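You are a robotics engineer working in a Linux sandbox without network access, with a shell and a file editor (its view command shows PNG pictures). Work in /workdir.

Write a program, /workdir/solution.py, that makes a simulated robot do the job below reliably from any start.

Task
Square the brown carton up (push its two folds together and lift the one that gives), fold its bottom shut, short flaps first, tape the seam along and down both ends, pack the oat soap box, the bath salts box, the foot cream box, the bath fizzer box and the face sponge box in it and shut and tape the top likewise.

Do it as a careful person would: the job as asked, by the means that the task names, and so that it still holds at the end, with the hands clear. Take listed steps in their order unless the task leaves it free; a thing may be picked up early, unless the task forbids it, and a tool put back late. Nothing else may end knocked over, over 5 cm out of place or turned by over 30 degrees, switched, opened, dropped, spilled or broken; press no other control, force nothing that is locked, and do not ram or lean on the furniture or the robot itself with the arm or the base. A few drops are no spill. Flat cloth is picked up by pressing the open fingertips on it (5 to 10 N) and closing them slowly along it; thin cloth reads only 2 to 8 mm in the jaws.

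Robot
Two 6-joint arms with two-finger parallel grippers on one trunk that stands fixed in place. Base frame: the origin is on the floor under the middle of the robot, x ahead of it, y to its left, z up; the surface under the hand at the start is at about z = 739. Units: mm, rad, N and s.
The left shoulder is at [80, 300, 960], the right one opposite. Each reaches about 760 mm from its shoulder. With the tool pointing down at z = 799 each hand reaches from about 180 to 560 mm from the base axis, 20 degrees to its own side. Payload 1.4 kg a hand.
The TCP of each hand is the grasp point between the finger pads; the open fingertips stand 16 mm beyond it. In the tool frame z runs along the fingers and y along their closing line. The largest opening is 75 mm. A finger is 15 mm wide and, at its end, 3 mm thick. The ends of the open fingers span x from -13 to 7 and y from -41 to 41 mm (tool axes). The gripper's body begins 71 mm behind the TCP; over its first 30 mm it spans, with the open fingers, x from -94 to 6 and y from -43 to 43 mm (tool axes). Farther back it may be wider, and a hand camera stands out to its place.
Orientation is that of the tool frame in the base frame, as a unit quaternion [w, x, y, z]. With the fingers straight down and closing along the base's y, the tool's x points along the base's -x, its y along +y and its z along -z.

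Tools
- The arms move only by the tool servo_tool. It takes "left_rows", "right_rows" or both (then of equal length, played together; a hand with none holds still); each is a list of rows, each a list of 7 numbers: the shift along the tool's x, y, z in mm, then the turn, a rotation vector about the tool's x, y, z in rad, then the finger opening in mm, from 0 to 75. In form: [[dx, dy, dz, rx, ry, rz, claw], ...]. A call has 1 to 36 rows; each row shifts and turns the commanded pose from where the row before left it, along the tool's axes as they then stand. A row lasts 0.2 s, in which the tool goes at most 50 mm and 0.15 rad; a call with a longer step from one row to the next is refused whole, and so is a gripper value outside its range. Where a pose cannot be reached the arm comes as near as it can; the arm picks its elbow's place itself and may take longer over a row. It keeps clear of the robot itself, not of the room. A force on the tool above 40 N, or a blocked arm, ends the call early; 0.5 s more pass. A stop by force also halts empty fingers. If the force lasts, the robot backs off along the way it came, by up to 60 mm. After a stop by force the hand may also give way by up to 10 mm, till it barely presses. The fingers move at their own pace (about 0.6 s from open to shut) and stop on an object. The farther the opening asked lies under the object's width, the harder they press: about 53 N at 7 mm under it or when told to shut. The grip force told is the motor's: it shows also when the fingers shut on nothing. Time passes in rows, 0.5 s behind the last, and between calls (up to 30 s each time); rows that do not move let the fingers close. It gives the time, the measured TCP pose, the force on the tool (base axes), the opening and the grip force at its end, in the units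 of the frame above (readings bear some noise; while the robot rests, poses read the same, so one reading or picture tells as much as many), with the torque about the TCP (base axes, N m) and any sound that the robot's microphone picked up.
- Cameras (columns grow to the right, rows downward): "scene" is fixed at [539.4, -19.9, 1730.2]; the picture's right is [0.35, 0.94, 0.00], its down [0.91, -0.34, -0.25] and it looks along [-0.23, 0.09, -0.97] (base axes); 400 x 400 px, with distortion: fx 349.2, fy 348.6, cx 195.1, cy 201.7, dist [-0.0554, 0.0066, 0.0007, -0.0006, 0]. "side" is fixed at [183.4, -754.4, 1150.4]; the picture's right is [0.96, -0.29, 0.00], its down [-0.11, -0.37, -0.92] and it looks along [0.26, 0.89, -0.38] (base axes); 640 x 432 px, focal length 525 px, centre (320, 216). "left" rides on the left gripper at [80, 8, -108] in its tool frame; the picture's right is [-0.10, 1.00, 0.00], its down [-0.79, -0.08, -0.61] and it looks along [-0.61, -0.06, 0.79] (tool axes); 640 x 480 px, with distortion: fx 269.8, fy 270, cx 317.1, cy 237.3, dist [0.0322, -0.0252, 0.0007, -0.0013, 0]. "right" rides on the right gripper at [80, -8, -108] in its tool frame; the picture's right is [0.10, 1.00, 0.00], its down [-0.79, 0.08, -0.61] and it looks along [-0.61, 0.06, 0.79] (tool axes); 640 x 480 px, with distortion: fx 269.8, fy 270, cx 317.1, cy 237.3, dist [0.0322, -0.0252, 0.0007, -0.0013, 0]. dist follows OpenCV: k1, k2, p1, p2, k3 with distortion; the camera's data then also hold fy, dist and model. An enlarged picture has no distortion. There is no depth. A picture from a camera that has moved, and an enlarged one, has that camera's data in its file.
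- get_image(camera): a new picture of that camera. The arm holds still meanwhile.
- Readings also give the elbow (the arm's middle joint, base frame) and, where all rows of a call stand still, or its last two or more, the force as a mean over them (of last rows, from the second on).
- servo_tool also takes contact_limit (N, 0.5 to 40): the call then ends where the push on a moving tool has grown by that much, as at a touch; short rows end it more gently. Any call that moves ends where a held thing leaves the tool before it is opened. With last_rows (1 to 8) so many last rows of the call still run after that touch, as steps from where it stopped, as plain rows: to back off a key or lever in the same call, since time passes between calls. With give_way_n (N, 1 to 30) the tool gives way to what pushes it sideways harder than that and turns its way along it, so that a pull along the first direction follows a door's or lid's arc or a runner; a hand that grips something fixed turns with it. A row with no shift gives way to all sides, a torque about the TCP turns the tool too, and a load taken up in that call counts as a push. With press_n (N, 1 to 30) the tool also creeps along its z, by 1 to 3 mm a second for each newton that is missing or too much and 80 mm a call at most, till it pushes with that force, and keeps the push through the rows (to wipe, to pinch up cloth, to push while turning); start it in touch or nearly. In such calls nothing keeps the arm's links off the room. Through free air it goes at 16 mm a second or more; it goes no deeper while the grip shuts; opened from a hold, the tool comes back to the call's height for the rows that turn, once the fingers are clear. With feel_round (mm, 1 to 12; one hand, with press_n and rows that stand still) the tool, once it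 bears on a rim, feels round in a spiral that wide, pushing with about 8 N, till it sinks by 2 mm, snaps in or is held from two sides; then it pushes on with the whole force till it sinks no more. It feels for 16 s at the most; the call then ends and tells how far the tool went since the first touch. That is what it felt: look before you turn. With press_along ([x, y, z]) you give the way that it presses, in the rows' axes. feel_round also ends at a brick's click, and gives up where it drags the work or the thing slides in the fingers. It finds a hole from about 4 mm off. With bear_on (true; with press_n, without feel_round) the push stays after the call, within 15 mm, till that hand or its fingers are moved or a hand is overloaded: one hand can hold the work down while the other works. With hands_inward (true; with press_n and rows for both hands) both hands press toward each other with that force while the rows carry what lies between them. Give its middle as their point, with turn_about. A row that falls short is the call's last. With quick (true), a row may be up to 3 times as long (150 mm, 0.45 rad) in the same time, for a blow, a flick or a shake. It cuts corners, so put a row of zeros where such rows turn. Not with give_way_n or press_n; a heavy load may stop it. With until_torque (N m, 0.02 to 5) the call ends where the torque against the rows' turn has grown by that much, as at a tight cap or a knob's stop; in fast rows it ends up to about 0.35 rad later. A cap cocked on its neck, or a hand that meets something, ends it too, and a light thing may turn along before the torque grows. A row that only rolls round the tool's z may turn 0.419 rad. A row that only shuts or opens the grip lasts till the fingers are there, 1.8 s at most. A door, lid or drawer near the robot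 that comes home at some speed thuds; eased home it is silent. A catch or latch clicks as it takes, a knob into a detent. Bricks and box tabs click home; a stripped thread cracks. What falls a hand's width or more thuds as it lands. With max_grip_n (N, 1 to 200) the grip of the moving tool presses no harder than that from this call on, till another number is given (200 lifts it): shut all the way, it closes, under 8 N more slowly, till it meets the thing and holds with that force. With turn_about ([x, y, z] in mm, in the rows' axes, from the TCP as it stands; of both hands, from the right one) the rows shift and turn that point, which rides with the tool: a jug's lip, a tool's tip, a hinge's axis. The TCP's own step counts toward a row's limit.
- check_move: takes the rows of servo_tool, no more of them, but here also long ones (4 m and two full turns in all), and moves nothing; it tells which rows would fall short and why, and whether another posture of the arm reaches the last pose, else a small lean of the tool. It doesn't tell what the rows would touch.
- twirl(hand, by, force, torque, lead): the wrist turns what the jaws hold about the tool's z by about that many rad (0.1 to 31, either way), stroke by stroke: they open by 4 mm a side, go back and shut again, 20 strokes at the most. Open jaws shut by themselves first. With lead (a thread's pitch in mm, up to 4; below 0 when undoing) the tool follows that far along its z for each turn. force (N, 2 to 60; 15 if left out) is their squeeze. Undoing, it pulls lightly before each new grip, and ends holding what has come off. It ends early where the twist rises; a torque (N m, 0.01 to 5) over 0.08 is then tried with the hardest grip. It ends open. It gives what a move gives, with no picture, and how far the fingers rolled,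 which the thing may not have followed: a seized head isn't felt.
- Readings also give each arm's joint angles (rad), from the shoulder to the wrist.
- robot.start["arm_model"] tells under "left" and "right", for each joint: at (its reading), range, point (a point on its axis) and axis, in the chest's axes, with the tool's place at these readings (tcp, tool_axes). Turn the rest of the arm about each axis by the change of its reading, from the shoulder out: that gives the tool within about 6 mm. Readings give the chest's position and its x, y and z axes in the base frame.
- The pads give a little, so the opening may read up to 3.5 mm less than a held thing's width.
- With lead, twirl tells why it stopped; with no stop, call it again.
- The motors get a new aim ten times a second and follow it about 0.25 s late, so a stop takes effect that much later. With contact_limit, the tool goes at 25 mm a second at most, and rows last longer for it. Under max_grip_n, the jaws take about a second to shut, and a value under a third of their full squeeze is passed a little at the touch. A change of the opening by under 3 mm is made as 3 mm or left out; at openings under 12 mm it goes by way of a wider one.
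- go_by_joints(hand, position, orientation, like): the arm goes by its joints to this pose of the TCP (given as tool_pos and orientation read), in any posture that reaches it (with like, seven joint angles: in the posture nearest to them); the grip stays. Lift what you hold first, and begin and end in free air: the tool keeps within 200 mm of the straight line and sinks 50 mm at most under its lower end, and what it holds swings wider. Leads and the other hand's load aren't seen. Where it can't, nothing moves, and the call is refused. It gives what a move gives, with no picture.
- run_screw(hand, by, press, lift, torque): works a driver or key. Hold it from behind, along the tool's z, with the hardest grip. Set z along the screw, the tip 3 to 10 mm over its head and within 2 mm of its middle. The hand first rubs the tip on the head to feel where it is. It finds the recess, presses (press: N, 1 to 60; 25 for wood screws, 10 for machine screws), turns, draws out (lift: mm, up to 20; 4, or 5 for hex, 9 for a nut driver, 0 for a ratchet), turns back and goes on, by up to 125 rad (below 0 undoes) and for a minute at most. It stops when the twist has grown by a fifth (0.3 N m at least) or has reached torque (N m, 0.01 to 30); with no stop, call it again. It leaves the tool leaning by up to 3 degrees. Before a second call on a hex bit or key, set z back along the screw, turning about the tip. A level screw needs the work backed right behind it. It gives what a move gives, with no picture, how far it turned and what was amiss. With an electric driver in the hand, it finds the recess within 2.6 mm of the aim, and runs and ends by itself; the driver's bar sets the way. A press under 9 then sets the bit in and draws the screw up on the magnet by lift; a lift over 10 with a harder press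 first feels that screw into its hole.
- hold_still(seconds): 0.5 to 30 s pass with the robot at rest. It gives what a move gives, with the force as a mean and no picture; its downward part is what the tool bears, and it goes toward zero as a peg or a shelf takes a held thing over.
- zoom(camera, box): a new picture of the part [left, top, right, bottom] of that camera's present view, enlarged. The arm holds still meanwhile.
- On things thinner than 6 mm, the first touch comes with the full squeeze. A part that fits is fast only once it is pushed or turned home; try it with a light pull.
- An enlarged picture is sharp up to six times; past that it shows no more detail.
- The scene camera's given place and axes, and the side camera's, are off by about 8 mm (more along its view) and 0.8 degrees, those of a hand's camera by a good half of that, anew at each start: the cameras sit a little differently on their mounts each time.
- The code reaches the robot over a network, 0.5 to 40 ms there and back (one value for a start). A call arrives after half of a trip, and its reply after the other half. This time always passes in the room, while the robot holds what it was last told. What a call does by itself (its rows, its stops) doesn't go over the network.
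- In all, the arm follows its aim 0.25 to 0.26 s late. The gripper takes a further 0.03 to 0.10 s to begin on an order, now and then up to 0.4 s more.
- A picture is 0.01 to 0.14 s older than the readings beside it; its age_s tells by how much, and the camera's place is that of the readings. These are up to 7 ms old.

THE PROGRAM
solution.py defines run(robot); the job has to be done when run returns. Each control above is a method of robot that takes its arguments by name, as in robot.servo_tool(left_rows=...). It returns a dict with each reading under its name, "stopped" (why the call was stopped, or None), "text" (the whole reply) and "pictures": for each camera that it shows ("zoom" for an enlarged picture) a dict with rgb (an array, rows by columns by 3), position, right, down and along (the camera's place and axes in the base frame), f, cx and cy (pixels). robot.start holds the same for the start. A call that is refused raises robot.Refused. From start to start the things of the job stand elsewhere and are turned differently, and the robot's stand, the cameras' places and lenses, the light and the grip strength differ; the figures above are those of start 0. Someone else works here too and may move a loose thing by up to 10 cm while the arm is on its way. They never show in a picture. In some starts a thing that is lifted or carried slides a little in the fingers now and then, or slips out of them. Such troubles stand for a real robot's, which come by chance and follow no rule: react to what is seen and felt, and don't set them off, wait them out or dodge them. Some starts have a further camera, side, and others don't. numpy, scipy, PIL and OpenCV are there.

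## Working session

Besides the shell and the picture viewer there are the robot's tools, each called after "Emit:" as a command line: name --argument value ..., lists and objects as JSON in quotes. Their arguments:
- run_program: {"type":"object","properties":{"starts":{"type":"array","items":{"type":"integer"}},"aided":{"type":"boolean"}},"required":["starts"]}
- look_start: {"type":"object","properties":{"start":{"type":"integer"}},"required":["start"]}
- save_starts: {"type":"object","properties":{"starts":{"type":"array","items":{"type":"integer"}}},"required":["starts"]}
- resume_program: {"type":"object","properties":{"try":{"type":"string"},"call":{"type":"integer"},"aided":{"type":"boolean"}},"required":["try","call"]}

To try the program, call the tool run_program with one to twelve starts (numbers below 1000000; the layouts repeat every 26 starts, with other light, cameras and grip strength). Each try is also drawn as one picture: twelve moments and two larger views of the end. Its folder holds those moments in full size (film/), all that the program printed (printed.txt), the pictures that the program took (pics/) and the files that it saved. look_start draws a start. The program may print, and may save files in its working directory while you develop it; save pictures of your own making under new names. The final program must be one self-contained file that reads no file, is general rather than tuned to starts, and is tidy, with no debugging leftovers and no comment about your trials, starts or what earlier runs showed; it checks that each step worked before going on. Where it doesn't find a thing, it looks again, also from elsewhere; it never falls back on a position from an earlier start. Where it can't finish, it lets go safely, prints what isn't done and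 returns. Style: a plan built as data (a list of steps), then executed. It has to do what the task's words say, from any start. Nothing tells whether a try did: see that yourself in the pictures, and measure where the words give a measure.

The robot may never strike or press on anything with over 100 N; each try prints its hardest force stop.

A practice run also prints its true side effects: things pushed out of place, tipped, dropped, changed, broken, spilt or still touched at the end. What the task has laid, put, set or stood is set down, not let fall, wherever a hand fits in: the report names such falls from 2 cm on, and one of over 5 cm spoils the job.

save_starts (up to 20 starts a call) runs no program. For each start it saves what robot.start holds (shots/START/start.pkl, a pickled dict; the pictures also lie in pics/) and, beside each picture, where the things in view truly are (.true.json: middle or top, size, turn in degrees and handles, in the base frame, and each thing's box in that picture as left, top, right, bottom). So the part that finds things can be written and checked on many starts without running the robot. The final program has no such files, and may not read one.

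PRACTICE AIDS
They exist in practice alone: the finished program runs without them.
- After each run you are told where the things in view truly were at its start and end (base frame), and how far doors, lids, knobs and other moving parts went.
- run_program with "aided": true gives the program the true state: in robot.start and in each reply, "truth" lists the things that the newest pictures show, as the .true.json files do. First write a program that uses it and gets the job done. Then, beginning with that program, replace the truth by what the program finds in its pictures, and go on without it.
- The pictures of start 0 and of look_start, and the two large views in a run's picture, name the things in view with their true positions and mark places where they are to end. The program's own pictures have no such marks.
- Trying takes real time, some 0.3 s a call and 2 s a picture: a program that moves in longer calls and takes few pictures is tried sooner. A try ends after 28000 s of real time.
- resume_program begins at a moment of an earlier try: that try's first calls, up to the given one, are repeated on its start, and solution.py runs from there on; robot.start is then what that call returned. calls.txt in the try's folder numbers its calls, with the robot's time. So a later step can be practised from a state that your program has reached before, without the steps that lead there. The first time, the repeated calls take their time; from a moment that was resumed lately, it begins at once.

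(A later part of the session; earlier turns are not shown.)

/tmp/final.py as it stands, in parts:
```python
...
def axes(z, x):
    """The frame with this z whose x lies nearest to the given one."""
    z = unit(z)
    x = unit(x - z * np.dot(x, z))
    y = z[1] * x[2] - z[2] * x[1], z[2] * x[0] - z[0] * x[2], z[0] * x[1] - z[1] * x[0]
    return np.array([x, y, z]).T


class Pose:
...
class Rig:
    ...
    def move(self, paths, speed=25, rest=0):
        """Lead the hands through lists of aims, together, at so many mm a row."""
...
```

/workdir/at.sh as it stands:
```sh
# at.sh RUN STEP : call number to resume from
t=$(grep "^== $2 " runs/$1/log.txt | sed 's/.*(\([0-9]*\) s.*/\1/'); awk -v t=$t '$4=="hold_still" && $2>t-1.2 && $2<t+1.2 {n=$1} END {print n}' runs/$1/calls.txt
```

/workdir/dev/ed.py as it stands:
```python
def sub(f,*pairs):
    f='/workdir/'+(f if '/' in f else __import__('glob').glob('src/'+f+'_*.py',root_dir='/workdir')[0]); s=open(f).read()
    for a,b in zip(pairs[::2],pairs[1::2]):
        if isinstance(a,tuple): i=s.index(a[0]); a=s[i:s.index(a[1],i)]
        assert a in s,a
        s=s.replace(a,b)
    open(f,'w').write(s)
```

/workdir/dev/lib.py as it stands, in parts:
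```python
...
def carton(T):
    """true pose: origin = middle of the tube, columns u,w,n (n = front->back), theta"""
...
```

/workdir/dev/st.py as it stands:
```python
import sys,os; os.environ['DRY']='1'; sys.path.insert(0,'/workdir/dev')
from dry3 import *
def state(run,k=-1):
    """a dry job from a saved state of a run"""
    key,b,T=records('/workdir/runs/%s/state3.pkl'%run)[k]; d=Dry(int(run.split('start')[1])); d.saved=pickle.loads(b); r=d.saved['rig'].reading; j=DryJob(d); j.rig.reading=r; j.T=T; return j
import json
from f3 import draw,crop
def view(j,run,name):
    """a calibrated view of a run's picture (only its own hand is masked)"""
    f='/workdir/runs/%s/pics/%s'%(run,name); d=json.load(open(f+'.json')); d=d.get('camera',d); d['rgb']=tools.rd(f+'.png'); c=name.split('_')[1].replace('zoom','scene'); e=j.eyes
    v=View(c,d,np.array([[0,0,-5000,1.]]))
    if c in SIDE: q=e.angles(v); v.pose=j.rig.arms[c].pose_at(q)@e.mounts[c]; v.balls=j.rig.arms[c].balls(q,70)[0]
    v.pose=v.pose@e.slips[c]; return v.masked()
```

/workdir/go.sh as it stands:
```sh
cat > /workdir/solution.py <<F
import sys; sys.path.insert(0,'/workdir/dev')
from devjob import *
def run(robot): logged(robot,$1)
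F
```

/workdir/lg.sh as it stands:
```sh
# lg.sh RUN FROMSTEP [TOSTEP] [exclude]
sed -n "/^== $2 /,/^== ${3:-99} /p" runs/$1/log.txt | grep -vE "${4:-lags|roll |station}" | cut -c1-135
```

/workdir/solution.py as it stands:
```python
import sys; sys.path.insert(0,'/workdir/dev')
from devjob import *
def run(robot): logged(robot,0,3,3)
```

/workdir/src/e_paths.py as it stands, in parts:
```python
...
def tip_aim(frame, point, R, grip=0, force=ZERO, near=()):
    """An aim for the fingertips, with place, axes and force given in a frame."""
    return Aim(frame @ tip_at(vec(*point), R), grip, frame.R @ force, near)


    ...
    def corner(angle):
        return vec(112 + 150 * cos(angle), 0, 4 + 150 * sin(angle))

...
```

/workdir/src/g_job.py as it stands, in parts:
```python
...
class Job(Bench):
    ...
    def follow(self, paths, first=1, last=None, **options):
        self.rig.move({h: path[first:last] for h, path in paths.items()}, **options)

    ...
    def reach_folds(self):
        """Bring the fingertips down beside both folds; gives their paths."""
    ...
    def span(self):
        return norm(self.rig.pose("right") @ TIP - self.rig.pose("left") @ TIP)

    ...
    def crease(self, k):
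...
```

```bash
cd /workdir && ls runs/101_start45 runs/101_start45/film; ls runs/101_start45/pics | tail -50 | tr '\n' ' '; grep -h -A3 "^== 2 " runs/09[0-9]*/log.txt runs/101*/log.txt runs/08*/log.txt 2>/dev/null | grep -E "squaring|square L" | paste - - | cut -c1-190 | head -70
```

```text
runs/101_start45:
calls.txt
film
film.png
log.txt
pics
printed.txt
solution.py
state3.pkl
views.pkl

runs/101_start45/film:
00_0s.png
01_23s.png
02_44s.png
03_65s.png
04_109s.png
05_129s.png
06_144s.png
07_161s.png
08_184s.png
09_198s.png
10_265s.png
11_316s.png
095_left.json 095_left.png 096_right.json 096_right.png 104_scene.json 104_scene.png 107_scene.json 107_scene.png 108_zoom.json 108_zoom.png 109_scene.json 109_scene.png 110_zoom.json 110_zoom.png 111_left.json 111_left.png 112_right.json 112_right.png 119_zoom.json 119_zoom.png 120_left.json 120_left.png 121_right.json 121_right.png 127_zoom.json 127_zoom.png 128_scene.json 128_scene.png 129_zoom.json 129_zoom.png 130_left.json 130_left.png 131_right.json 131_right.png 138_zoom.json 138_zoom.png 139_left.json 139_left.png 140_right.json 140_right.png 147_zoom.json 147_zoom.png 148_scene.json 148_scene.png 149_zoom.json 149_zoom.png 150_left.json 150_left.png 151_right.json 151_right.png   squaring 0.22 ((0 36 0.2) (0 42 0.6)) 	#110 square L e[ 0 -7  3] F[-2  3  3] w0 R e[-5  7  2] F[2 0 0] w55 c[463 134 813] az114 w0 th98.1 
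  squaring 0.03 ((0 36 0.2) (0 30 0.6)) 	#76 square L e[-1  0  4] F[-8  6 12] w0 R e[-13  10   3] F[4 0 2] w56 c[421 160 820] az128 w0 th98.1 
  squaring 0.28 ((20 30 0.2) (20 42 0.4)) 	#78 square L e[-2 -7  2] F[-1  3  2] w0 R e[-1  6  2] F[-2 -2  1] w55 c[491 -84 812] az92 w0 th95.7 
  squaring 0.21 ((20 30 0.6) (20 42 0.2)) 	#81 square L e[-10  -7   5] F[1 4 4] w0 R e[0 0 1] F[ 0 -4  1] w56 c[ 471 -100  826] az68 w0 th94.4 
  squaring 0.13 ((-20 36 0.2) (-20 42 0.6)) 	#77 square L e[-1 -7  3] F[-1  2  3] w0 R e[20 -7 17] F[ 2 -3  3] w56 c[510 233 816] az120 w-1 th81.3 
  squaring 0.21 ((0 42 0.4) (0 42 0.2)) 	#63 square L e[-9 -7  4] F[0 3 4] w0 R e[-1  4  2] F[-2 -2  2] w54 c[495 -74 821] az66 w0 th96.7 
  squaring 0.25 ((0 30 0.2) (0 30 0)) 	#124 square L e[-13 -12   2] F[1 0 0] w0 R e[-2  2 -1] F[-3 -3 -2] w56 c[425 -56 821] az65 w0 th97.7 
  squaring 0.18 ((-20 30 0.4) (-20 42 0.2)) 	#83 square L e[-12 -14   4] F[0 0 2] w0 R e[-4  2 -2] F[ 0 -2  2] w56 c[ 458 -187  822] az75 w0 th98.3 lb1
  squaring 0.24 ((0 36 0.6) (0 42 0.2)) 	#92 square L e[-8 -8  1] F[0 2 3] w0 R e[-5  5 -2] F[ 0 -2  0] w56 c[479  50 825] az90 w0 th97.5 
  squaring 0.11 ((-20 30 0.6) (-20 42 0.2)) 	#80 square L e[-12 -10   5] F[0 3 4] w0 R e[ 0  1 -1] F[-2 -4  2] w56 c[ 474 -187  822] az71 w0 th98.1 lb4
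  squaring 0.06 ((-20 30 0.2) (-20 42 0.2)) 	#80 square L e[-1 -6  2] F[2 2 1] w0 R e[-4  5 -1] F[ 2 -2  1] w56 c[460  11 818] az93 w0 th96.0 
  squaring 0.46 ((0 42 0.2) (0 42 0.2)) 	#62 square L e[-3 -6  3] F[0 4 3] w0 R e[-5  6  1] F[-1 -2  1] w54 c[476  33 821] az89 w0 th96.6 
  squaring 0.20 ((0 36 0) (0 42 0.2)) 	#78 square L e[ 0 -9  2] F[1 0 1] w0 R e[-5  4 -2] F[ 0 -2  0] w56 c[454 -30 818] az88 w0 th96.1 
  squaring 0.13 ((20 30 0.2) (20 42 0.2)) 	#94 square L e[-3 -4  5] F[1 4 4] w0 R e[2 5 2] F[ 0 -2  0] w55 c[479  21 822] az71 w0 th95.4 
  squaring 0.21 ((0 36 0) (0 42 0.6)) 	#108 square L e[ 5 -2  2] F[0 3 2] w0 R e[-5  7  1] F[4 1 3] w55 c[458 134 813] az114 w0 th96.6 
  squaring 0.28 ((0 42 0) (0 42 0.2)) 	#78 square L e[ 0 -5  2] F[0 2 2] w0 R e[-4  6  0] F[ 1 -1  0] w54 c[451 -33 822] az91 w0 th96.2 
  squaring 0.09 ((0 30 0.2) (0 30 0.6)) 	#76 square L e[-1 -4  4] F[-8  5 12] w0 R e[-9  7  2] F[ 4 -2  3] w56 c[422 154 819] az128 w0 th97.0 
  squaring 0.18 ((0 30 0.6) (0 42 0.2)) 	#63 square L e[-10 -14   5] F[-1  4  3] w0 R e[3 0 2] F[ 0 -4  1] w55 c[ 564 -116  817] az84 w0 th97.0 lb3
  squaring 0.25 ((0 42 0.6) (0 42 0.2)) 	#93 square L e[-10 -13   4] F[1 1 2] w0 R e[-5  4  0] F[-1 -2  2] w56 c[487  10 818] az86 w0 th99.3 
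  squaring 0.08 ((20 30 0.2) (20 42 0.2)) 	#120 square L e[ -7 -12   2] F[1 0 2] w0 R e[-1  4  0] F[ 0 -2  0] w56 c[451 -89 823] az81 w0 th98.0 
  squaring 0.17 ((-20 30 0.6) (-20 42 0.2)) 	#83 square L e[-11 -12   5] F[1 1 1] w0 R e[ 0  1 -1] F[-1 -3  1] w55 c[ 455 -188  823] az74 w0 th97.8 lb3
  squaring 0.07 ((-20 30 0.4) (-20 42 0.2)) 	#80 square L e[-8 -7  3] F[1 3 4] w0 R e[-1  4 -2] F[-2 -3  3] w55 c[ 474 -178  821] az69 w0 th96.6 lb2
  squaring 0.30 ((0 30 0) (0 42 0.6)) 	#95 square L e[ 6 -8  5] F[0 1 2] w0 R e[-5  6  4] F[ 2 -2  3] w54 c[454 196 816] az113 w0 th98.4 
  squaring 0.05 ((-20 30 0.4) (-20 42 0.2)) 	#81 square L e[-5 -6  1] F[0 3 2] w0 R e[-4  3  0] F[ 1 -2  2] w56 c[460   9 819] az93 w0 th95.2 
  squaring 0.18 ((-20 30 0) (-20 30 0.6)) 	#82 square L e[ 6 -3  2] F[0 2 0] w0 R e[-9  5  2] F[ 2 -1  3] w56 c[436 159 813] az126 w0 th97.2 
  squaring 0.22 ((0 36 0) (0 42 0.6)) 	#95 square L e[ 3 -1  2] F[1 4 2] w0 R e[ 31 -18  11] F[ 4 -9  5] w68 c[480 111 821] az119 w-1 th61.6 
  squaring 0.21 ((0 30 0.2) (0 42 0.6)) 	#77 square L e[ 4 -2  4] F[-2  3  4] w0 R e[ 37 -14  29] F[ 0 -4  4] w63 c[466 141 837] az125 w-1 th56.7 kb1
  squaring 0.21 ((-20 30 0.2) (-20 42 0.6)) 	#77 square L e[-2 -9  3] F[-1  2  3] w0 R e[-5  5  3] F[ 0 -2  2] w65 c[498 237 810] az113 w0 th98.2 
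  squaring 0.27 ((0 36 0.4) (0 42 0.2)) 	#78 square L e[-11 -10   3] F[0 1 3] w0 R e[-2  3 -2] F[-1 -3  1] w66 c[ 455 -117  816] az76 w0 th98.3 
  squaring 0.15 ((20 36 0) (20 42 0.6)) 	#95 square L e[ 3 -2  1] F[-2  2  1] w0 R e[ 33 -17  13] F[ 5 -6  4] w67 c[466 109 827] az123 w-2 th59.6 
  squaring 0.23 ((-20 30 0.2) (-20 42 0.6)) 	#82 square L e[ 2 -2  4] F[-2  4  2] w0 R e[ 35 -16  14] F[ 7 -7  4] w67 c[471 143 822] az129 w-1 th56.7 rb-1
  squaring 0.24 (36 0.4 0) 	#22 square L e[-14 -11   6] F[2 3 3] w0 R e[-3 12  2] F[-1 -1  1] w43 c[486 -76 809] az68 w0 th101.6 
  squaring 0.21 (36 0.4 20) 	#63 square L e[-11  -8   3] F[-3  2  3] w0 R e[-1  6  1] F[ 1 -2  2] w44 c[488 -75 809] az68 w0 th97.3 
  squaring 0.44 (42 0.2 0) 	#63 square L e[-5 -3  2] F[2 4 1] w0 R e[ 39 -31  22] F[  1 -12   8] w47 c[510   8 836] az94 w0 th59.2 
  squaring 0.23 (30 0.2 -20) 	#90 square L e[ -8 -11   1] F[0 0 1] w0 R e[-3  5  0] F[-1 -2  0] w44 c[433   6 822] az76 w0 th97.5 
  squaring 0.08 (30 0.4 -20) 	#176 square L e[-4 -5 -1] F[-2  1  1] w0 R e[-8  6 -1] F[-1 -2  2] w44 c[492 160 812] az114 w0 th95.4 fb1
  squaring 0.29 (42 0 20) 	#97 square L e[-2 -6  0] F[1 1 2] w0 R e[-2  2 -3] F[ 0 -1  1] w56 c[442 -49 817] az81 w0 th92.7 
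  squaring -0.12 (30 0.55 20) 	  squaring 0.39 (42 0.2 0) 
#208 square L e[-11  -9   0] F[0 0 1] w0 R e[-6  2 -2] F[-3 -3  1] w55 c[469 -44 822] az72 w0 th96.6 	  squaring 0.22 (30 0.4 -20) 
#63 square L e[ -8 -12   5] F[-1  2  2] w0 R e[-3  5  1] F[-2 -4  3] w57 c[ 559 -107  817] az81 w0 th97.9 	  squaring 0.07 (30 0.4 -20) 
  squaring 0.23 (42 0.55 -20) 	#90 square L e[-6 -5  2] F[-2  3  4] w0 R e[-3  5 -1] F[-1 -2  1] w56 c[494  14 818] az79 w0 th95.5 lb2
  squaring 0.22 ((0 36 0.2) (0 42 0.6)) 	#93 square L e[ 0 -5  3] F[-2  2  4] w0 R e[-6  7  2] F[ 0 -2  2] w56 c[424 192 827] az118 w0 th97.7 
  squaring 0.20 ((0 42 0.6) (0 42 0)) 	#93 square L e[-17 -10   2] F[0 1 2] w0 R e[-2  4 -2] F[ 2 -4  1] w55 c[ 445 -155  823] az64 w-1 th98.9 
  squaring 0.21 ((0 30 0.2) (0 42 0.4)) 	#94 square L e[  1 -10   4] F[-1  4  3] w0 R e[0 3 2] F[ 1 -2  1] w56 c[436 -74 822] az103 w0 th96.7 
  squaring 0.07 ((20 30 0.2) (20 42 0.6)) 	#96 square L e[ 3 -4  2] F[-3  2  4] w0 R e[-2  7  1] F[ 1 -2  2] w55 c[429 133 811] az121 w0 th96.8 lb1
  squaring 0.18 ((-20 30 0) (-20 30 0.6)) 	#76 square L e[ 5 -3  3] F[-2  3  4] w0 R e[-8  5  2] F[ 3 -1  3] w57 c[427 150 820] az127 w0 th97.6 
  squaring 0.05 ((20 36 0.6) (20 42 0.2)) 	#80 square L e[-13 -10   5] F[0 4 4] w0 R e[-3  5 -1] F[-2 -2  1] w56 c[ 494 -137  825] az66 w0 th98.9 
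  squaring 0.05 ((-20 36 0.2) (-20 42 0.6)) 	#77 square L e[-1 -6  4] F[-2  3  2] w0 R e[-10  11   4] F[ 1 -1  2] w55 c[492 247 810] az117 w0 th100.1 
  squaring 0.21 ((0 36 0.2) (0 42 0.2)) 	#93 square L e[ -7 -11   3] F[1 2 2] w0 R e[-3  5 -1] F[ 0 -2  2] w56 c[461 -72 823] az79 w0 th98.1 
  squaring 0.20 ((-20 30 0.2) (-20 42 0.2)) 	#93 square L e[-10 -12   2] F[1 0 1] w0 R e[-2  4 -1] F[ 1 -1  1] w55 c[ 506 -110  825] az83 w0 th98.8 
  squaring 0.32 ((0 30 0.6) (0 42 0.2)) 	#83 square L e[-12 -14   5] F[-1  2  2] w0 R e[ 1 -3  0] F[-1 -4  3] w56 c[ 441 -198  820] az75 w0 th97.1 lb1
  squaring 0.10 ((0 30 0.6) (0 42 0.2)) 	#95 square L e[-10  -7   4] F[1 2 3] w0 R e[4 0 1] F[-1 -3  1] w46 c[ 481 -191  825] az67 w0 th98.1 lb3
  squaring 0.22 ((0 36 0) (0 42 0.2)) 	#93 square L e[-2 -4  0] F[0 2 2] w0 R e[-7  4 -3] F[-2 -2  1] w56 c[413 -11 819] az90 w0 th94.2 
  squaring 0.20 ((20 30 0) (20 42 0.4)) 	#95 square L e[  6 -11   5] F[1 1 0] w0 R e[1 5 2] F[ 1 -1  1] w55 c[440 -57 823] az101 w0 th98.6 
  squaring 0.24 ((0 30 0.2) (0 42 0.6)) 	#80 square L e[ 1 -3  2] F[-2  3  2] w0 R e[-6  7  0] F[ 2 -1  1] w56 c[460 139 811] az115 w0 th96.3 
  squaring 0.16 ((-20 30 0) (-20 30 0.6)) 	#76 square L e[ 6 -4  2] F[0 2 0] w0 R e[-8  5  0] F[ 2 -5  3] w56 c[428 149 819] az128 w0 th97.6 
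  squaring 0.23 ((20 30 0.2) (20 42 0.4)) 	#78 square L e[ 1 -8  4] F[2 0 0] w0 R e[-1  6  2] F[-1  0  1] w55 c[486 -82 811] az92 w0 th96.0 
  squaring 0.20 ((20 30 0.2) (20 42 0.2)) 	#97 square L e[  0 -11   4] F[1 2 2] w0 R e[0 4 1] F[ 3 -3  2] w56 c[ 445 -104  825] az93 w0 th97.3 
  squaring 0.20 ((20 30 0.6) (20 42 0.2)) 	#81 square L e[-14 -13   5] F[1 2 2] w0 R e[ 1 -4  1] F[-1 -4  2] w56 c[ 468 -103  826] az68 w-1 th96.7 
  squaring 0.04 ((-20 36 0.2) (-20 42 0.6)) 	#77 square L e[-1 -8  4] F[0 2 1] w0 R e[-7  8  3] F[ 2 -1  1] w55 c[496 239 810] az117 w0 th98.5 
  squaring 0.22 ((0 30 0.2) (0 42 0.2)) 	#106 square L e[ -7 -15   6] F[2 1 2] w0 R e[-1  2  3] F[-3 -4  4] w56 c[490  65 814] az77 w0 th98.8 
  squaring 0.24 ((0 36 0.6) (0 42 0.2)) 	#79 square L e[-15 -13   1] F[-1  2  2] w0 R e[-4  1 -3] F[-2 -2  1] w56 c[433 -11 815] az70 w0 th99.5 
```

```bash
cd /workdir && cat dev/ed.py dry.sh dev/dstep.py | head -70; cp -r src old/src101; python3 - <<'E'
import sys; sys.path.insert(0,'dev')
from ed import sub
sub('e', ('''    While it is flat, one right fingertip''','''    def corner(angle):'''), '''    While it is flat, one right fingertip stands on the table and the other is as high as the crease.
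    Once it has opened, the right fingers straddle the fold and roll with it, lest it wedge between them.
    The left ones slide up to their fold nearly upright, as a leaning tip would dig in, and then lean away
    from the rising wall.
    """
    table, start = carton.flat @ Pose((8 * carton.is_flat - 75, along, -7)), 90 - carton.skew
    first, down, wide = (19, -4 * UP, round(crease / sin(lean) - 4)) if carton.is_flat else (5, ZERO, 56)

    def aim(s, point, force=ZERO, angle=0):
        rolled = lean if carton.is_flat else np.interp(max(angle, start), (60, 90), (24, lean))
        slant, grip = (np.interp(angle, (35, 70), (10, lean)), 0) if s > 0 else (-rolled, wide)
        R = axes(vec(sin(slant), ahead + angle / 400, -cos(slant)), -EY)
        beside = vec(cos(slant), 0, sin(slant)) if carton.is_flat else vec(-cos(slant), 0, 0.2 + sin(slant))
        return tip_aim(table, point + grip / 2 * beside, R, grip, force, trays)

''')
E
sed -n '/^def squaring/,/^def overbending/p' src/e_paths.py
```

```text
def sub(f,*pairs):
    f='/workdir/'+(f if '/' in f else __import__('glob').glob('src/'+f+'_*.py',root_dir='/workdir')[0]); s=open(f).read()
    for a,b in zip(pairs[::2],pairs[1::2]):
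        if isinstance(a,tuple): i=s.index(a[0]); a=s[i:s.index(a[1],i)]
        assert a in s,a
        s=s.replace(a,b)
    open(f,'w').write(s)
# dry.sh A B [first last]
A=$1; B=$2; shift; shift
python3 dev/dry3.py $A $@ > /tmp/dA.txt 2>&1 & python3 dev/dry3.py $B $@ > /tmp/dB.txt 2>&1; wait
cat /tmp/dA.txt /tmp/dB.txt | python3 -c "
import sys,re
st='';n=0
for l in sys.stdin:
    l=l.rstrip()
    if l.startswith('=='): st=l.split()[1]; t=l
    if 'slide ' in l: n+=1
    if l.startswith('##'): print('slides',n,'\n'+l,end=' '); n=0; continue
    m=re.match(r'  ([a-z ]+) (-?\d\.\d\d) ',l)
    if l.startswith('  !') or (m and float(m[2])<0.03 and m[1]!='station') or not l.startswith(('  ','==')) or 'File' in l: print('[%s]'%st,re.sub(r' cpu\d+','',l).strip()[:100],end='; ')
"
"""dstep.py FIRST LAST run run ...: dry run of some steps from saved states"""
import sys; sys.path.insert(0,'/workdir/dev')
from st import *
for r in sys.argv[3:]:
    print('#####',r); j=state(r,int(sys.argv[1])); j.t0=time.time()
    try: j.do(int(sys.argv[1]),int(sys.argv[2]),tries=1)
    except Stop: pass
def squaring(carton, trays, hand, along, lean, ahead, crease=9):
    """Down beside both folds, into them, up with the right one, and on till the carton is square.

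    While it is flat, one right fingertip stands on the table and the other is as high as the crease.
    Once it has opened, the right fingers straddle the fold and roll with it, lest it wedge between them.
    The left ones slide up to their fold nearly upright, as a leaning tip would dig in, and then lean away
    from the rising wall.
    """
    table, start = carton.flat @ Pose((8 * carton.is_flat - 75, along, -7)), 90 - carton.skew
    first, down, wide = (19, -4 * UP, round(crease / sin(lean) - 4)) if carton.is_flat else (5, ZERO, 56)

    def aim(s, point, force=ZERO, angle=0):
        rolled = lean if carton.is_flat else np.interp(max(angle, start), (60, 90), (24, lean))
        slant, grip = (np.interp(angle, (35, 70), (10, lean)), 0) if s > 0 else (-rolled, wide)
        R = axes(vec(sin(slant), ahead + angle / 400, -cos(slant)), -EY)
        beside = vec(cos(slant), 0, sin(slant)) if carton.is_flat else vec(-cos(slant), 0, 0.2 + sin(slant))
        return tip_aim(table, point + grip / 2 * beside, R, grip, force, trays)

    def corner(angle):
        return vec(112 + 150 * cos(angle), 0, 4 + 150 * sin(angle))

    def squeeze(angle):
        return np.interp(angle, (30, 50, 70, 90), (first, 8, 5.5, 4.5)) * unit(corner(angle) + (110, 0, -4))

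    fold, other, push = vec(-113, 0, 2), corner(start) + (1, 0, -2), squeeze(start)
    angles = np.maximum((10, 22, 35, 50, 70, 90), start)
    if hand == "left":
        return [aim(1, fold + (-20, 0, 70)), aim(1, fold - 17 * EX, -3 * UP), aim(1, fold, vec(5, 0, -2)),
                aim(1, fold, push * EX - 3 * UP), *(aim(1, fold, squeeze(a) * EX - 2 * UP, a) for a in angles)]
    return [aim(-1, other + (12, 0, 70)), aim(-1, other - down + vec(16, 0, 4) * (not carton.is_flat), down),
            aim(-1, other - down, down - 2 * unit(push)), aim(-1, other - down, down - push),
            *(aim(-1, corner(a), -squeeze(a), a) for a in angles)]


def overbending(flat, square):
```

```bash
cd /workdir && python3 - <<'E'
import sys; sys.path.insert(0,'dev')
from ed import sub
sub('g','''        self.follow(self.reach_folds(), 2, speed=10)
''','''        paths = self.reach_folds()
        self.follow(paths, 2, speed=10)
''','''        if self.span() > 265:
''','''        if self.span() > 265:
            rig.move({h: [aim._replace(force=0.3 * aim.force) for aim in path[:5:-1]] for h, path in paths.items()}, 8)
''')
E
time python3 dev/dstep.py 2 3 101_start43 101_start45 101_start17 101_start19 101_start23 101_start4 2>&1 | grep -E "###|squaring"; ls runs | grep -E "^09[0-5]" | tr '\n' ' '
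```

```text
##### 101_start43
  squaring 0.15 ((20 36 0) (20 42 0.6)) cpu0
##### 101_start45
  squaring 0.24 ((-20 30 0.2) (-20 42 0.6)) cpu0
##### 101_start17
  squaring 0.22 ((0 36 0) (0 42 0.6)) cpu0
##### 101_start19
  squaring 0.21 ((0 30 0.2) (0 42 0.6)) cpu0
##### 101_start23
  squaring 0.21 ((-20 30 0.2) (-20 42 0.6)) cpu0
##### 101_start4
  squaring 0.27 ((0 36 0.4) (0 42 0.2)) cpu0
090_start21 091_start17 091_start19 091_start2 091_start21 091_start23 091_start27 091_start30 091_start32 091_start34 091_start35 091_start38 091_start39 092_start38 093_start15 093_start16 093_start17 093_start18 093_start19 093_start22 093_start24 093_start29 093_start32 093_start35 093_start36 093_start38 094_start16 095_start1 095_start16 095_start3 095_start5 
real	0m4.949s
user	0m5.436s
sys	0m0.160s
```

```bash
cd /workdir && sh go.sh "0,-1,2"; for r in 43 45 17 19; do sh at.sh 101_start$r 2; done
```

```text
91
78
91
73
```

Emit:
resume_program --try "101_start43" --call 91 --aided true

```text
start 43: the program ran to its end; ended at 258 s after 21 calls; force stops 0; side effects: none; picture: runs/102_start43/film.png
truly, at the start (base frame, mm): brown carton middle [501.0, 172.0, 739.0], turned -56.0 degrees; oat soap box middle [421.0, 455.0, 760.0], turned -150.0 degrees; brown carton inside top [464.0, 147.0, 816.0], turned -56.0 degrees; bath salts box middle [466.0, 377.0, 763.0], turned -145.0 degrees; foot cream box middle [360.0, 365.0, 760.0], turned 124.0 degrees; bath fizzer box middle [268.0, 362.0, 764.0], turned 118.0 degrees; face sponge box middle [316.0, 286.0, 759.0], turned 127.0 degrees; brown carton front bottom flap middle [428.0, 122.0, 739.0], turned to 0.0 degrees (shut 90.0, open 0.0); brown carton left bottom flap middle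 [411.0, 153.0, 745.0], turned to 0.0 degrees (shut 90.0, open 0.0); gift tray middle [372.0, 372.0, 744.0], turned 122.0 degrees; brown carton back bottom flap middle [513.0, -2.0, 748.0], turned to 0.0 degrees (shut 90.0, open 0.0); brown carton right bottom flap middle [536.0, -28.0, 742.0], turned to -0.0 degrees (shut 90.0, open 0.0); brown carton left wall middle [481.0, 201.0, 745.0], turned to 2.0 degrees (shut 90.0, open 0.0); brown carton back wall middle [586.0, 49.0, 748.0], turned to 178.0 degrees (shut 90.0, open 0.0); brown carton right wall middle [606.0, 19.0, 742.0], turned to 2.0 degrees (shut 90.0, open 0.0); brown carton left top flap middle [551.0, 249.0, 745.0], turned to 0.0 degrees (shut 90.0, open 0.0)
truly, at the end (base frame, mm): brown carton middle [435.0, 159.0, 739.0], turned -59.0 degrees; oat soap box middle [421.0, 455.0, 760.0], turned -150.0 degrees; brown carton inside top [397.0, 136.0, 816.0], turned -59.0 degrees; bath salts box middle [465.0, 381.0, 763.0], turned -149.0 degrees; foot cream box middle [360.0, 365.0, 760.0], turned 124.0 degrees; bath fizzer box middle [268.0, 362.0, 764.0], turned 118.0 degrees; face sponge box middle [315.0, 289.0, 759.0], turned 126.0 degrees; brown carton back bottom flap middle [356.0, 118.0, 893.0], turned to 0.0 degrees (shut 90.0, open 0.0); brown carton back wall middle [432.0, 165.0, 893.0], turned to 87.6 degrees (shut 90.0, open 0.0); brown carton left bottom flap middle [303.0, 213.0, 816.0], turned to 0.7 degrees (shut 90.0, open 0.0); brown carton right bottom flap middle [419.0, 22.0, 816.0], turned to 0.0 degrees (shut 90.0, open 0.0); brown carton left wall middle [375.0, 257.0, 816.0], turned to 92.4 degrees (shut 90.0, open 0.0); brown carton back top flap middle [508.0, 211.0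, 893.0], turned to -0.2 degrees (shut 90.0, open 0.0); brown carton left top flap middle [448.0, 301.0, 816.0], turned to 1.3 degrees (shut 90.0, open 0.0); brown carton front bottom flap middle [359.0, 113.0, 739.0], turned to 0.4 degrees (shut 90.0, open 0.0); brown carton right wall middle [492.0, 66.0, 816.0], turned to 92.4 degrees (shut 90.0, open 0.0)
truly, parts that move: brown carton front bottom flap turns from 90 (shut) to 0 (open) degrees: 0 at the start, 0 to 0.4 on the way, 0.4 at the end; brown carton left bottom flap turns from 90 (shut) to 0 (open) degrees: 0 at the start, 0 to 0.7 on the way, 0.7 at the end; brown carton back bottom flap turns from 90 (shut) to 0 (open) degrees: 0 at the start, 0 to 0 on the way, 0 at the end; brown carton right bottom flap turns from 90 (shut) to 0 (open) degrees: -0 at the start, -0 to -0 on the way, 0 at the end; brown carton left wall turns from 90 (shut) to 0 (open) degrees: 2 at the start, 2 to 135 on the way, 92.4 at the end; brown carton back wall turns from 90 (shut) to 0 (open) degrees: 178 at the start, 45 to 178 on the way, 87.6 at the end; brown carton right wall turns from 90 (shut) to 0 (open) degrees: 2 at the start, 2 to 135 on the way, 92.4 at the end; brown carton left top flap turns from 90 (shut) to 0 (open) degrees: 0 at the start, 0 to 1.3 on the way, 1.3 at the end
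last step 2
```

Emit:
resume_program --try "101_start45" --call 78 --aided true

```text
start 45: the program ran to its end; ended at 217 s after 21 calls; force stops 0; side effects: none; picture: runs/103_start45/film.png
truly, at the start (base frame, mm): brown carton middle [419.0, 148.0, 735.0], turned -47.0 degrees; oat soap box middle [163.0, 467.0, 757.0], turned -53.0 degrees; brown carton inside top [387.0, 118.0, 812.0], turned -47.0 degrees; bath salts box middle [235.0, 521.0, 760.0], turned -48.0 degrees; foot cream box middle [260.0, 417.0, 757.0], turned -139.0 degrees; bath fizzer box middle [274.0, 326.0, 761.0], turned -145.0 degrees; face sponge box middle [343.0, 384.0, 756.0], turned -136.0 degrees; brown carton left bottom flap middle [333.0, 116.0, 742.0], turned to 0.0 degrees (shut 90.0, open 0.0); brown carton front bottom flap middle [354.0, 88.0, 735.0], turned to 0.0 degrees (shut 90.0, open 0.0); gift tray middle [251.0, 428.0, 740.0], turned -141.0 degrees; brown carton left wall middle [395.0, 174.0, 742.0], turned to 2.0 degrees (shut 90.0, open 0.0); brown carton back bottom flap middle [457.0, -22.0, 745.0], turned to 0.0 degrees (shut 90.0, open 0.0); brown carton left top flap middle [458.0, 232.0, 742.0], turned to 0.0 degrees (shut 90.0, open 0.0); brown carton right bottom flap middle [483.0, -45.0, 738.0], turned to -0.0 degrees (shut 90.0, open 0.0); brown carton front top flap middle [484.0, 209.0, 735.0], turned to 0.0 degrees (shut 90.0, open 0.0); brown carton back wall middle [522.0, 39.0, 745.0], turned to 178.0 degrees (shut 90.0, open 0.0)
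truly, at the end (base frame, mm): brown carton middle [441.0, 212.0, 735.0], turned -58.0 degrees; oat soap box middle [163.0, 467.0, 757.0], turned -53.0 degrees; brown carton inside top [403.0, 188.0, 812.0], turned -58.0 degrees; bath salts box middle [235.0, 521.0, 760.0], turned -48.0 degrees; foot cream box middle [260.0, 417.0, 757.0], turned -139.0 degrees; bath fizzer box middle [274.0, 326.0, 761.0], turned -145.0 degrees; face sponge box middle [343.0, 384.0, 756.0], turned -136.0 degrees; brown carton back bottom flap middle [365.0, 166.0, 889.0], turned to -0.3 degrees (shut 90.0, open 0.0); brown carton left bottom flap middle [310.0, 263.0, 812.0], turned to 0.2 degrees (shut 90.0, open 0.0); brown carton back wall middle [440.0, 212.0, 889.0], turned to 89.8 degrees (shut 90.0, open 0.0); brown carton right bottom flap middle [427.0, 73.0, 812.0], turned to 1.4 degrees (shut 90.0, open 0.0); brown carton left wall middle [382.0, 307.0, 812.0], turned to 90.2 degrees (shut 90.0, open 0.0); brown carton back top flap middle [516.0, 259.0, 889.0], turned to 0.0 degrees (shut 90.0, open 0.0); brown carton left top flap middle [454.0, 352.0, 812.0], turned to 0.0 degrees (shut 90.0, open 0.0); brown carton right wall middle [499.0, 117.0, 812.0], turned to 90.2 degrees (shut 90.0, open 0.0); gift tray middle [251.0, 428.0, 740.0], turned -141.0 degrees
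truly, parts that move: brown carton left bottom flap turns from 90 (shut) to 0 (open) degrees: 0 at the start, 0 to 0.2 on the way, 0.2 at the end; brown carton front bottom flap turns from 90 (shut) to 0 (open) degrees: 0 at the start, 0 to 1.7 on the way, 0 at the end; brown carton left wall turns from 90 (shut) to 0 (open) degrees: 2 at the start, 2 to 103.9 on the way, 90.2 at the end; brown carton back bottom flap turns from 90 (shut) to 0 (open) degrees: 0 at the start, -0.3 to 0 on the way, -0.3 at the end; brown carton left top flap turns from 90 (shut) to 0 (open) degrees: 0 at the start, 0 to 0 on the way, 0 at the end; brown carton right bottom flap turns from 90 (shut) to 0 (open) degrees: -0 at the start, -3.6 to 2.4 on the way, 1.4 at the end; brown carton front top flap turns from 90 (shut) to 0 (open) degrees: 0 at the start, 0 to 0.9 on the way, 0.8 at the end; brown carton back wall turns from 90 (shut) to 0 (open) degrees: 178 at the start, 45 to 178 on the way, 89.8 at the end
last step 2
```

```bash
cd /workdir; sh lg.sh 102_start43 2; sh lg.sh 103_start45 2; grep -h " over " runs/09[135]*/log.txt | cut -c1-150
```

```text
== 2 square the carton up (205 s, #1)
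  squaring 0.15 ((20 36 0) (20 42 0.6)) 
#5 square L e[ 4 -5  1] F[1 1 0] w0 R e[-8  6  2] F[-3 -2  2] w54 c[435 132 817] az119 w0 th98.6 
  span  221 
#7 span L e[ 4 -5  1] F[ 0  3 -1] w0 R e[-7  3 -9] F[ 3 -1 13] w56 c[432 138 815] az119 w0 th104.0 
#12 over L e[ 0 -1  0] F[0 1 0] w0 R e[  5 -19  -5] F[  0 -10  10] w55 c[407 198 794] az121 w0 th135.0 
   saw carton 434,161 az121 sk-2.1 f1,1,1,-1 q59,40,30,31,48,29 | err 0,-1,-1 a-0.2 sk-2.4 f1,0,0,0
== 2 square the carton up (171 s, #1)
  squaring 0.24 ((-20 30 0.2) (-20 42 0.6)) 
#5 square L e[ 1 -6  4] F[-1  0  0] w0 R e[-5  5  4] F[ 2 -2  2] w56 c[438 160 814] az124 w0 th96.8 rb-1
  span  232 
#7 span L e[ 1 -6  3] F[-2  3  1] w0 R e[ 0 -5 -7] F[ 2 -2 14] w57 c[438 160 813] az124 w0 th97.0 rb-1
  >> stopped in row 3 (right hand): the held thing left the tool; the commanded pose is now the measured one
#13 over L e[1 0 0] F[ 0 -1  0] w0 R e[ -4 -13 -13] F[ 0 -5 10] w56 c[415 250 790] az123 w0 th135.0 rb2
   saw carton 440,211 az121 sk0.9 f0,-1,3,-2 q59,27,28,32,24,32 | err -1,-1,-2 a0.4 sk-0.2 f0,-99,1,0
#116 over L e[ 1 -1 -1] F[0 0 0] w0 R e[  6 -14  -7] F[ 1 -6  8] w55 c[430 209 789] az117 w0 th135.0 kb-1 ft1
== 7 turn the carton over (887 s, #400)
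  turning the carton over 0.34 (0 25 30) 
  turning the carton over 0.25 (0 55 30) 
  turning the carton over 0.36 (0 40 30) 
  turning the carton over 0.22 (0 55 30) 
#82 over L e[2 0 0] F[ 0  0 -1] w0 R e[-8 -9 -6] F[ 0 -4  9] w56 c[391 235 796] az115 w0 th135.0 fb1
== 7 turn the carton over (767 s, #353)
  turning the carton over 0.31 (0 10 55) 
  turning the carton over 0.37 (0 40 45) 
  turning the carton over 0.36 (0 10 45) 
  turning the carton over 0.38 (0 40 30) 
#84 over L e[ 0 -2  0] F[ 0 -1  0] w0 R e[-10  -5  -8] F[-2 -6 10] w55 c[489  10 789] az91 w0 th135.0 ft1
== 7 turn the carton over (814 s, #384)
  turning the carton over 0.54 (0 10 45) 
  turning the carton over 0.36 (0 55 55) 
  turning the carton over 0.58 (0 10 45) 
  turning the carton over 0.35 (0 55 55) 
#88 over L e[-1  0  1] F[0 2 1] w0 R e[-11  -6  -5] F[-5 -5 14] w55 c[505 -26 803] az69 w0 th135.0 
== 7 turn the carton over (748 s, #334)
  turning the carton over 0.32 (0 10 55) 
  turning the carton over 0.13 (0 10 30) 
  turning the carton over 0.37 (0 25 30) 
  turning the carton over 0.28 (0 10 30) 
#106 over L e[0 0 1] F[1 1 0] w0 R e[  0 -12  -5] F[-2 -8 12] w55 c[464 329 787] az113 w0 th135.0 fb1 lb1
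== 7 turn the carton over (1181 s, #599)
  turning the carton over 0.34 (0 25 30) 
  turning the carton over 0.26 (0 55 30) 
#69 over L e[ 0 -1 -2] F[0 0 0] w0 R e[-6 -3 -5] F[-2 -2  9] w57 c[536   4 798] az67 w0 th135.0 
== 7 turn the carton over (688 s, #314)
  turning the carton over 0.38 (0 25 30) 
  turning the carton over 0.33 (0 25 55) 
  turning the carton over 0.46 (0 10 55) 
  turning the carton over 0.37 (0 25 30) 
#130 over L e[ 1 -3  5] F[1 0 1] w0 R e[-12 -19  -4] F[-4 -9 13] w56 c[450   0 797] az68 w0 th135.0 kb-5
fold the long bottom flaps over them: a long flap has not been folded
== 7 turn the carton over (978 s, #434)
  turning the carton over 0.36 (0 10 45) 
  turning the carton over 0.31 (0 40 30) 
  turning the carton over 0.40 (0 10 45) 
  turning the carton over 0.38 (0 10 45) 
#90 over L e[0 0 1] F[-1  0  0] w0 R e[-9 -4 -5] F[-2 -2 11] w56 c[ 487 -107  800] az71 w0 th135.0 fb1
fold the long bottom flaps over them: a long flap has not been folded
fold the long bottom flaps over them: a long flap has not been folded
fold the long bottom flaps over them: a long flap has not been folded
fold the long bottom flaps over them: a long flap has not been folded
#99 over L e[1 0 0] F[0 0 0] w0 R e[-9 -9 -4] F[ 0 -5 15] w56 c[480 134 802] az92 w0 th135.0 
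== 7 turn the carton over (713 s, #348)
  turning the carton over 0.43 (0 10 45) 
  turning the carton over 0.27 (0 55 45) 
  turning the carton over 0.45 (0 25 30) 
  turning the carton over 0.42 (0 40 30) 
#87 over L e[1 0 1] F[ 1 -1  1] w0 R e[-19 -11  -4] F[-10 -10  22] w55 c[ 506 -122  802] az65 w3 th135.0 fb4 lb2 rb-1
== 7 turn the carton over (884 s, #443)
  turning the carton over 0.37 (0 40 30) 
  turning the carton over 0.16 (0 55 55) 
  turning the carton over 0.26 (0 40 30) 
  turning the carton over 0.45 (0 40 45) 
  turning the carton over 0.26 (0 40 30) 
  turning the carton over 0.48 (0 40 45) 
  turning the carton over 0.25 (0 40 30) 
  turning the carton over 0.49 (0 40 45) 
#87 over L e[ 0  0 -1] F[ 0  0 -1] w0 R e[-12 -25  -5] F[ -4 -12  19] w55 c[458  76 796] az92 w0 th135.0 fb1 lb2
== 7 turn the carton over (815 s, #351)
  turning the carton over 0.43 (0 10 55) 
  turning the carton over -0.03 (0 10 30) 
#68 over L e[3 1 3] F[0 0 2] w0 R e[-6 -4 -3] F[-1 -3 10] w57 c[482 121 798] az90 w0 th135.0 
== 7 turn the carton over (751 s, #347)
  turning the carton over 0.37 (0 25 45) 
  turning the carton over 0.40 (0 40 30) 
  turning the carton over 0.41 (0 10 55) 
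  turning the carton over 0.40 (0 40 30) 
#85 over L e[1 0 0] F[0 0 0] w0 R e[  0 -16  -4] F[-4 -8 14] w56 c[459  46 794] az95 w0 th135.0 kb-2
== 7 turn the carton over (727 s, #335)
  turning the carton over 0.37 (5 36 0) 
  turning the carton over 0.38 (25 31 213) 
#100 over L e[ 1 -1  1] F[1 0 1] w0 R e[-11 -14  -5] F[ -9 -11  16] w55 c[505  87 799] az74 w0 th135.0 
== 7 turn the carton over (835 s, #418)
  turning the carton over 0.31 (25 25 -50) 
  turning the carton over 0.37 (25 31 213) 
#115 over L e[ 0 -1  0] F[-1  0  0] w0 R e[  7 -16  -9] F[ 2 -4 10] w55 c[421 203 789] az116 w0 th135.0 kb-1
#84 over L e[ 2  0 -1] F[-1  0  0] w0 R e[-9 -2 -6] F[-2 -4  9] w57 c[452  60 799] az94 w0 th135.0 
== 7 turn the carton over (746 s, #330)
  turning the carton over 0.45 (25 31 -33) 
  turning the carton over 0.28 (65 36 180) 
#82 over L e[ 0 -1 -2] F[0 1 1] w0 R e[-11  -6  -6] F[-2 -5  9] w56 c[381 233 796] az121 w0 th135.0 
== 7 turn the carton over (774 s, #364)
  turning the carton over 0.36 (25 36 0) 
  turning the carton over 0.28 (65 25 230) 
#69 over L e[0 0 0] F[0 1 0] w0 R e[-9 -5 -5] F[-3 -4 11] w54 c[581 -30 794] az85 w0 th135.0 fb1 ft1
== 7 turn the carton over (726 s, #328)
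  turning the carton over 0.45 (45 31 -33) 
  turning the carton over 0.33 (65 25 230) 
#100 over L e[0 0 0] F[0 0 0] w0 R e[-6 -8 -5] F[-3 -5 12] w56 c[496  98 795] az88 w0 th135.0 ft1
== 7 turn the carton over (736 s, #349)
  turning the carton over 0.40 (25 31 -33) 
  turning the carton over 0.42 (45 36 180) 
#127 over L e[0 0 1] F[0 0 1] w0 R e[ -2 -22  -3] F[ -6 -10  19] w55 c[467 -22 801] az88 w0 th135.0 
== 7 turn the carton over (862 s, #371)
  turning the carton over 0.41 (25 36 0) 
  turning the carton over 0.36 (65 31 213) 
#89 over L e[0 1 2] F[0 0 1] w0 R e[-8 -1 -4] F[-2 -3 10] w54 c[ 493 -106  800] az72 w0 th135.0 lb1 rb1 ft1
== 7 turn the carton over (654 s, #319)
  turning the carton over 0.24 (65 36 0) 
  turning the carton over 0.35 (5 25 230) 
#87 over L e[0 0 0] F[0 0 0] w0 R e[-18 -13  -3] F[-10 -11  24] w55 c[ 504 -120  801] az60 w2 th135.0 fb3
== 7 turn the carton over (710 s, #334)
  turning the carton over 0.22 (65 36 0) 
  turning the carton over 0.32 (65 36 180) 
#101 over L e[ 2 -3 -1] F[0 1 0] w0 R e[-3 -6 -5] F[ 0 -4  9] w54 c[426 281 792] az116 w0 th135.0 ft1
== 7 turn the carton over (740 s, #367)
  turning the carton over 0.44 (25 31 -33) 
  turning the carton over 0.27 (65 25 230) 
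#88 over L e[-1  0 -1] F[ 1  1 -1] w0 R e[-11 -23  -5] F[ -5 -12  18] w56 c[459  76 796] az92 w0 th135.0 fb1 lb2
== 7 turn the carton over (837 s, #360)
  turning the carton over 0.49 (5 36 0) 
  turning the carton over 0.32 (25 25 230) 
```

```bash
cd /workdir && sh go.sh "0,None,5"; cp -r src old/src104
```

```text
(no output)
```

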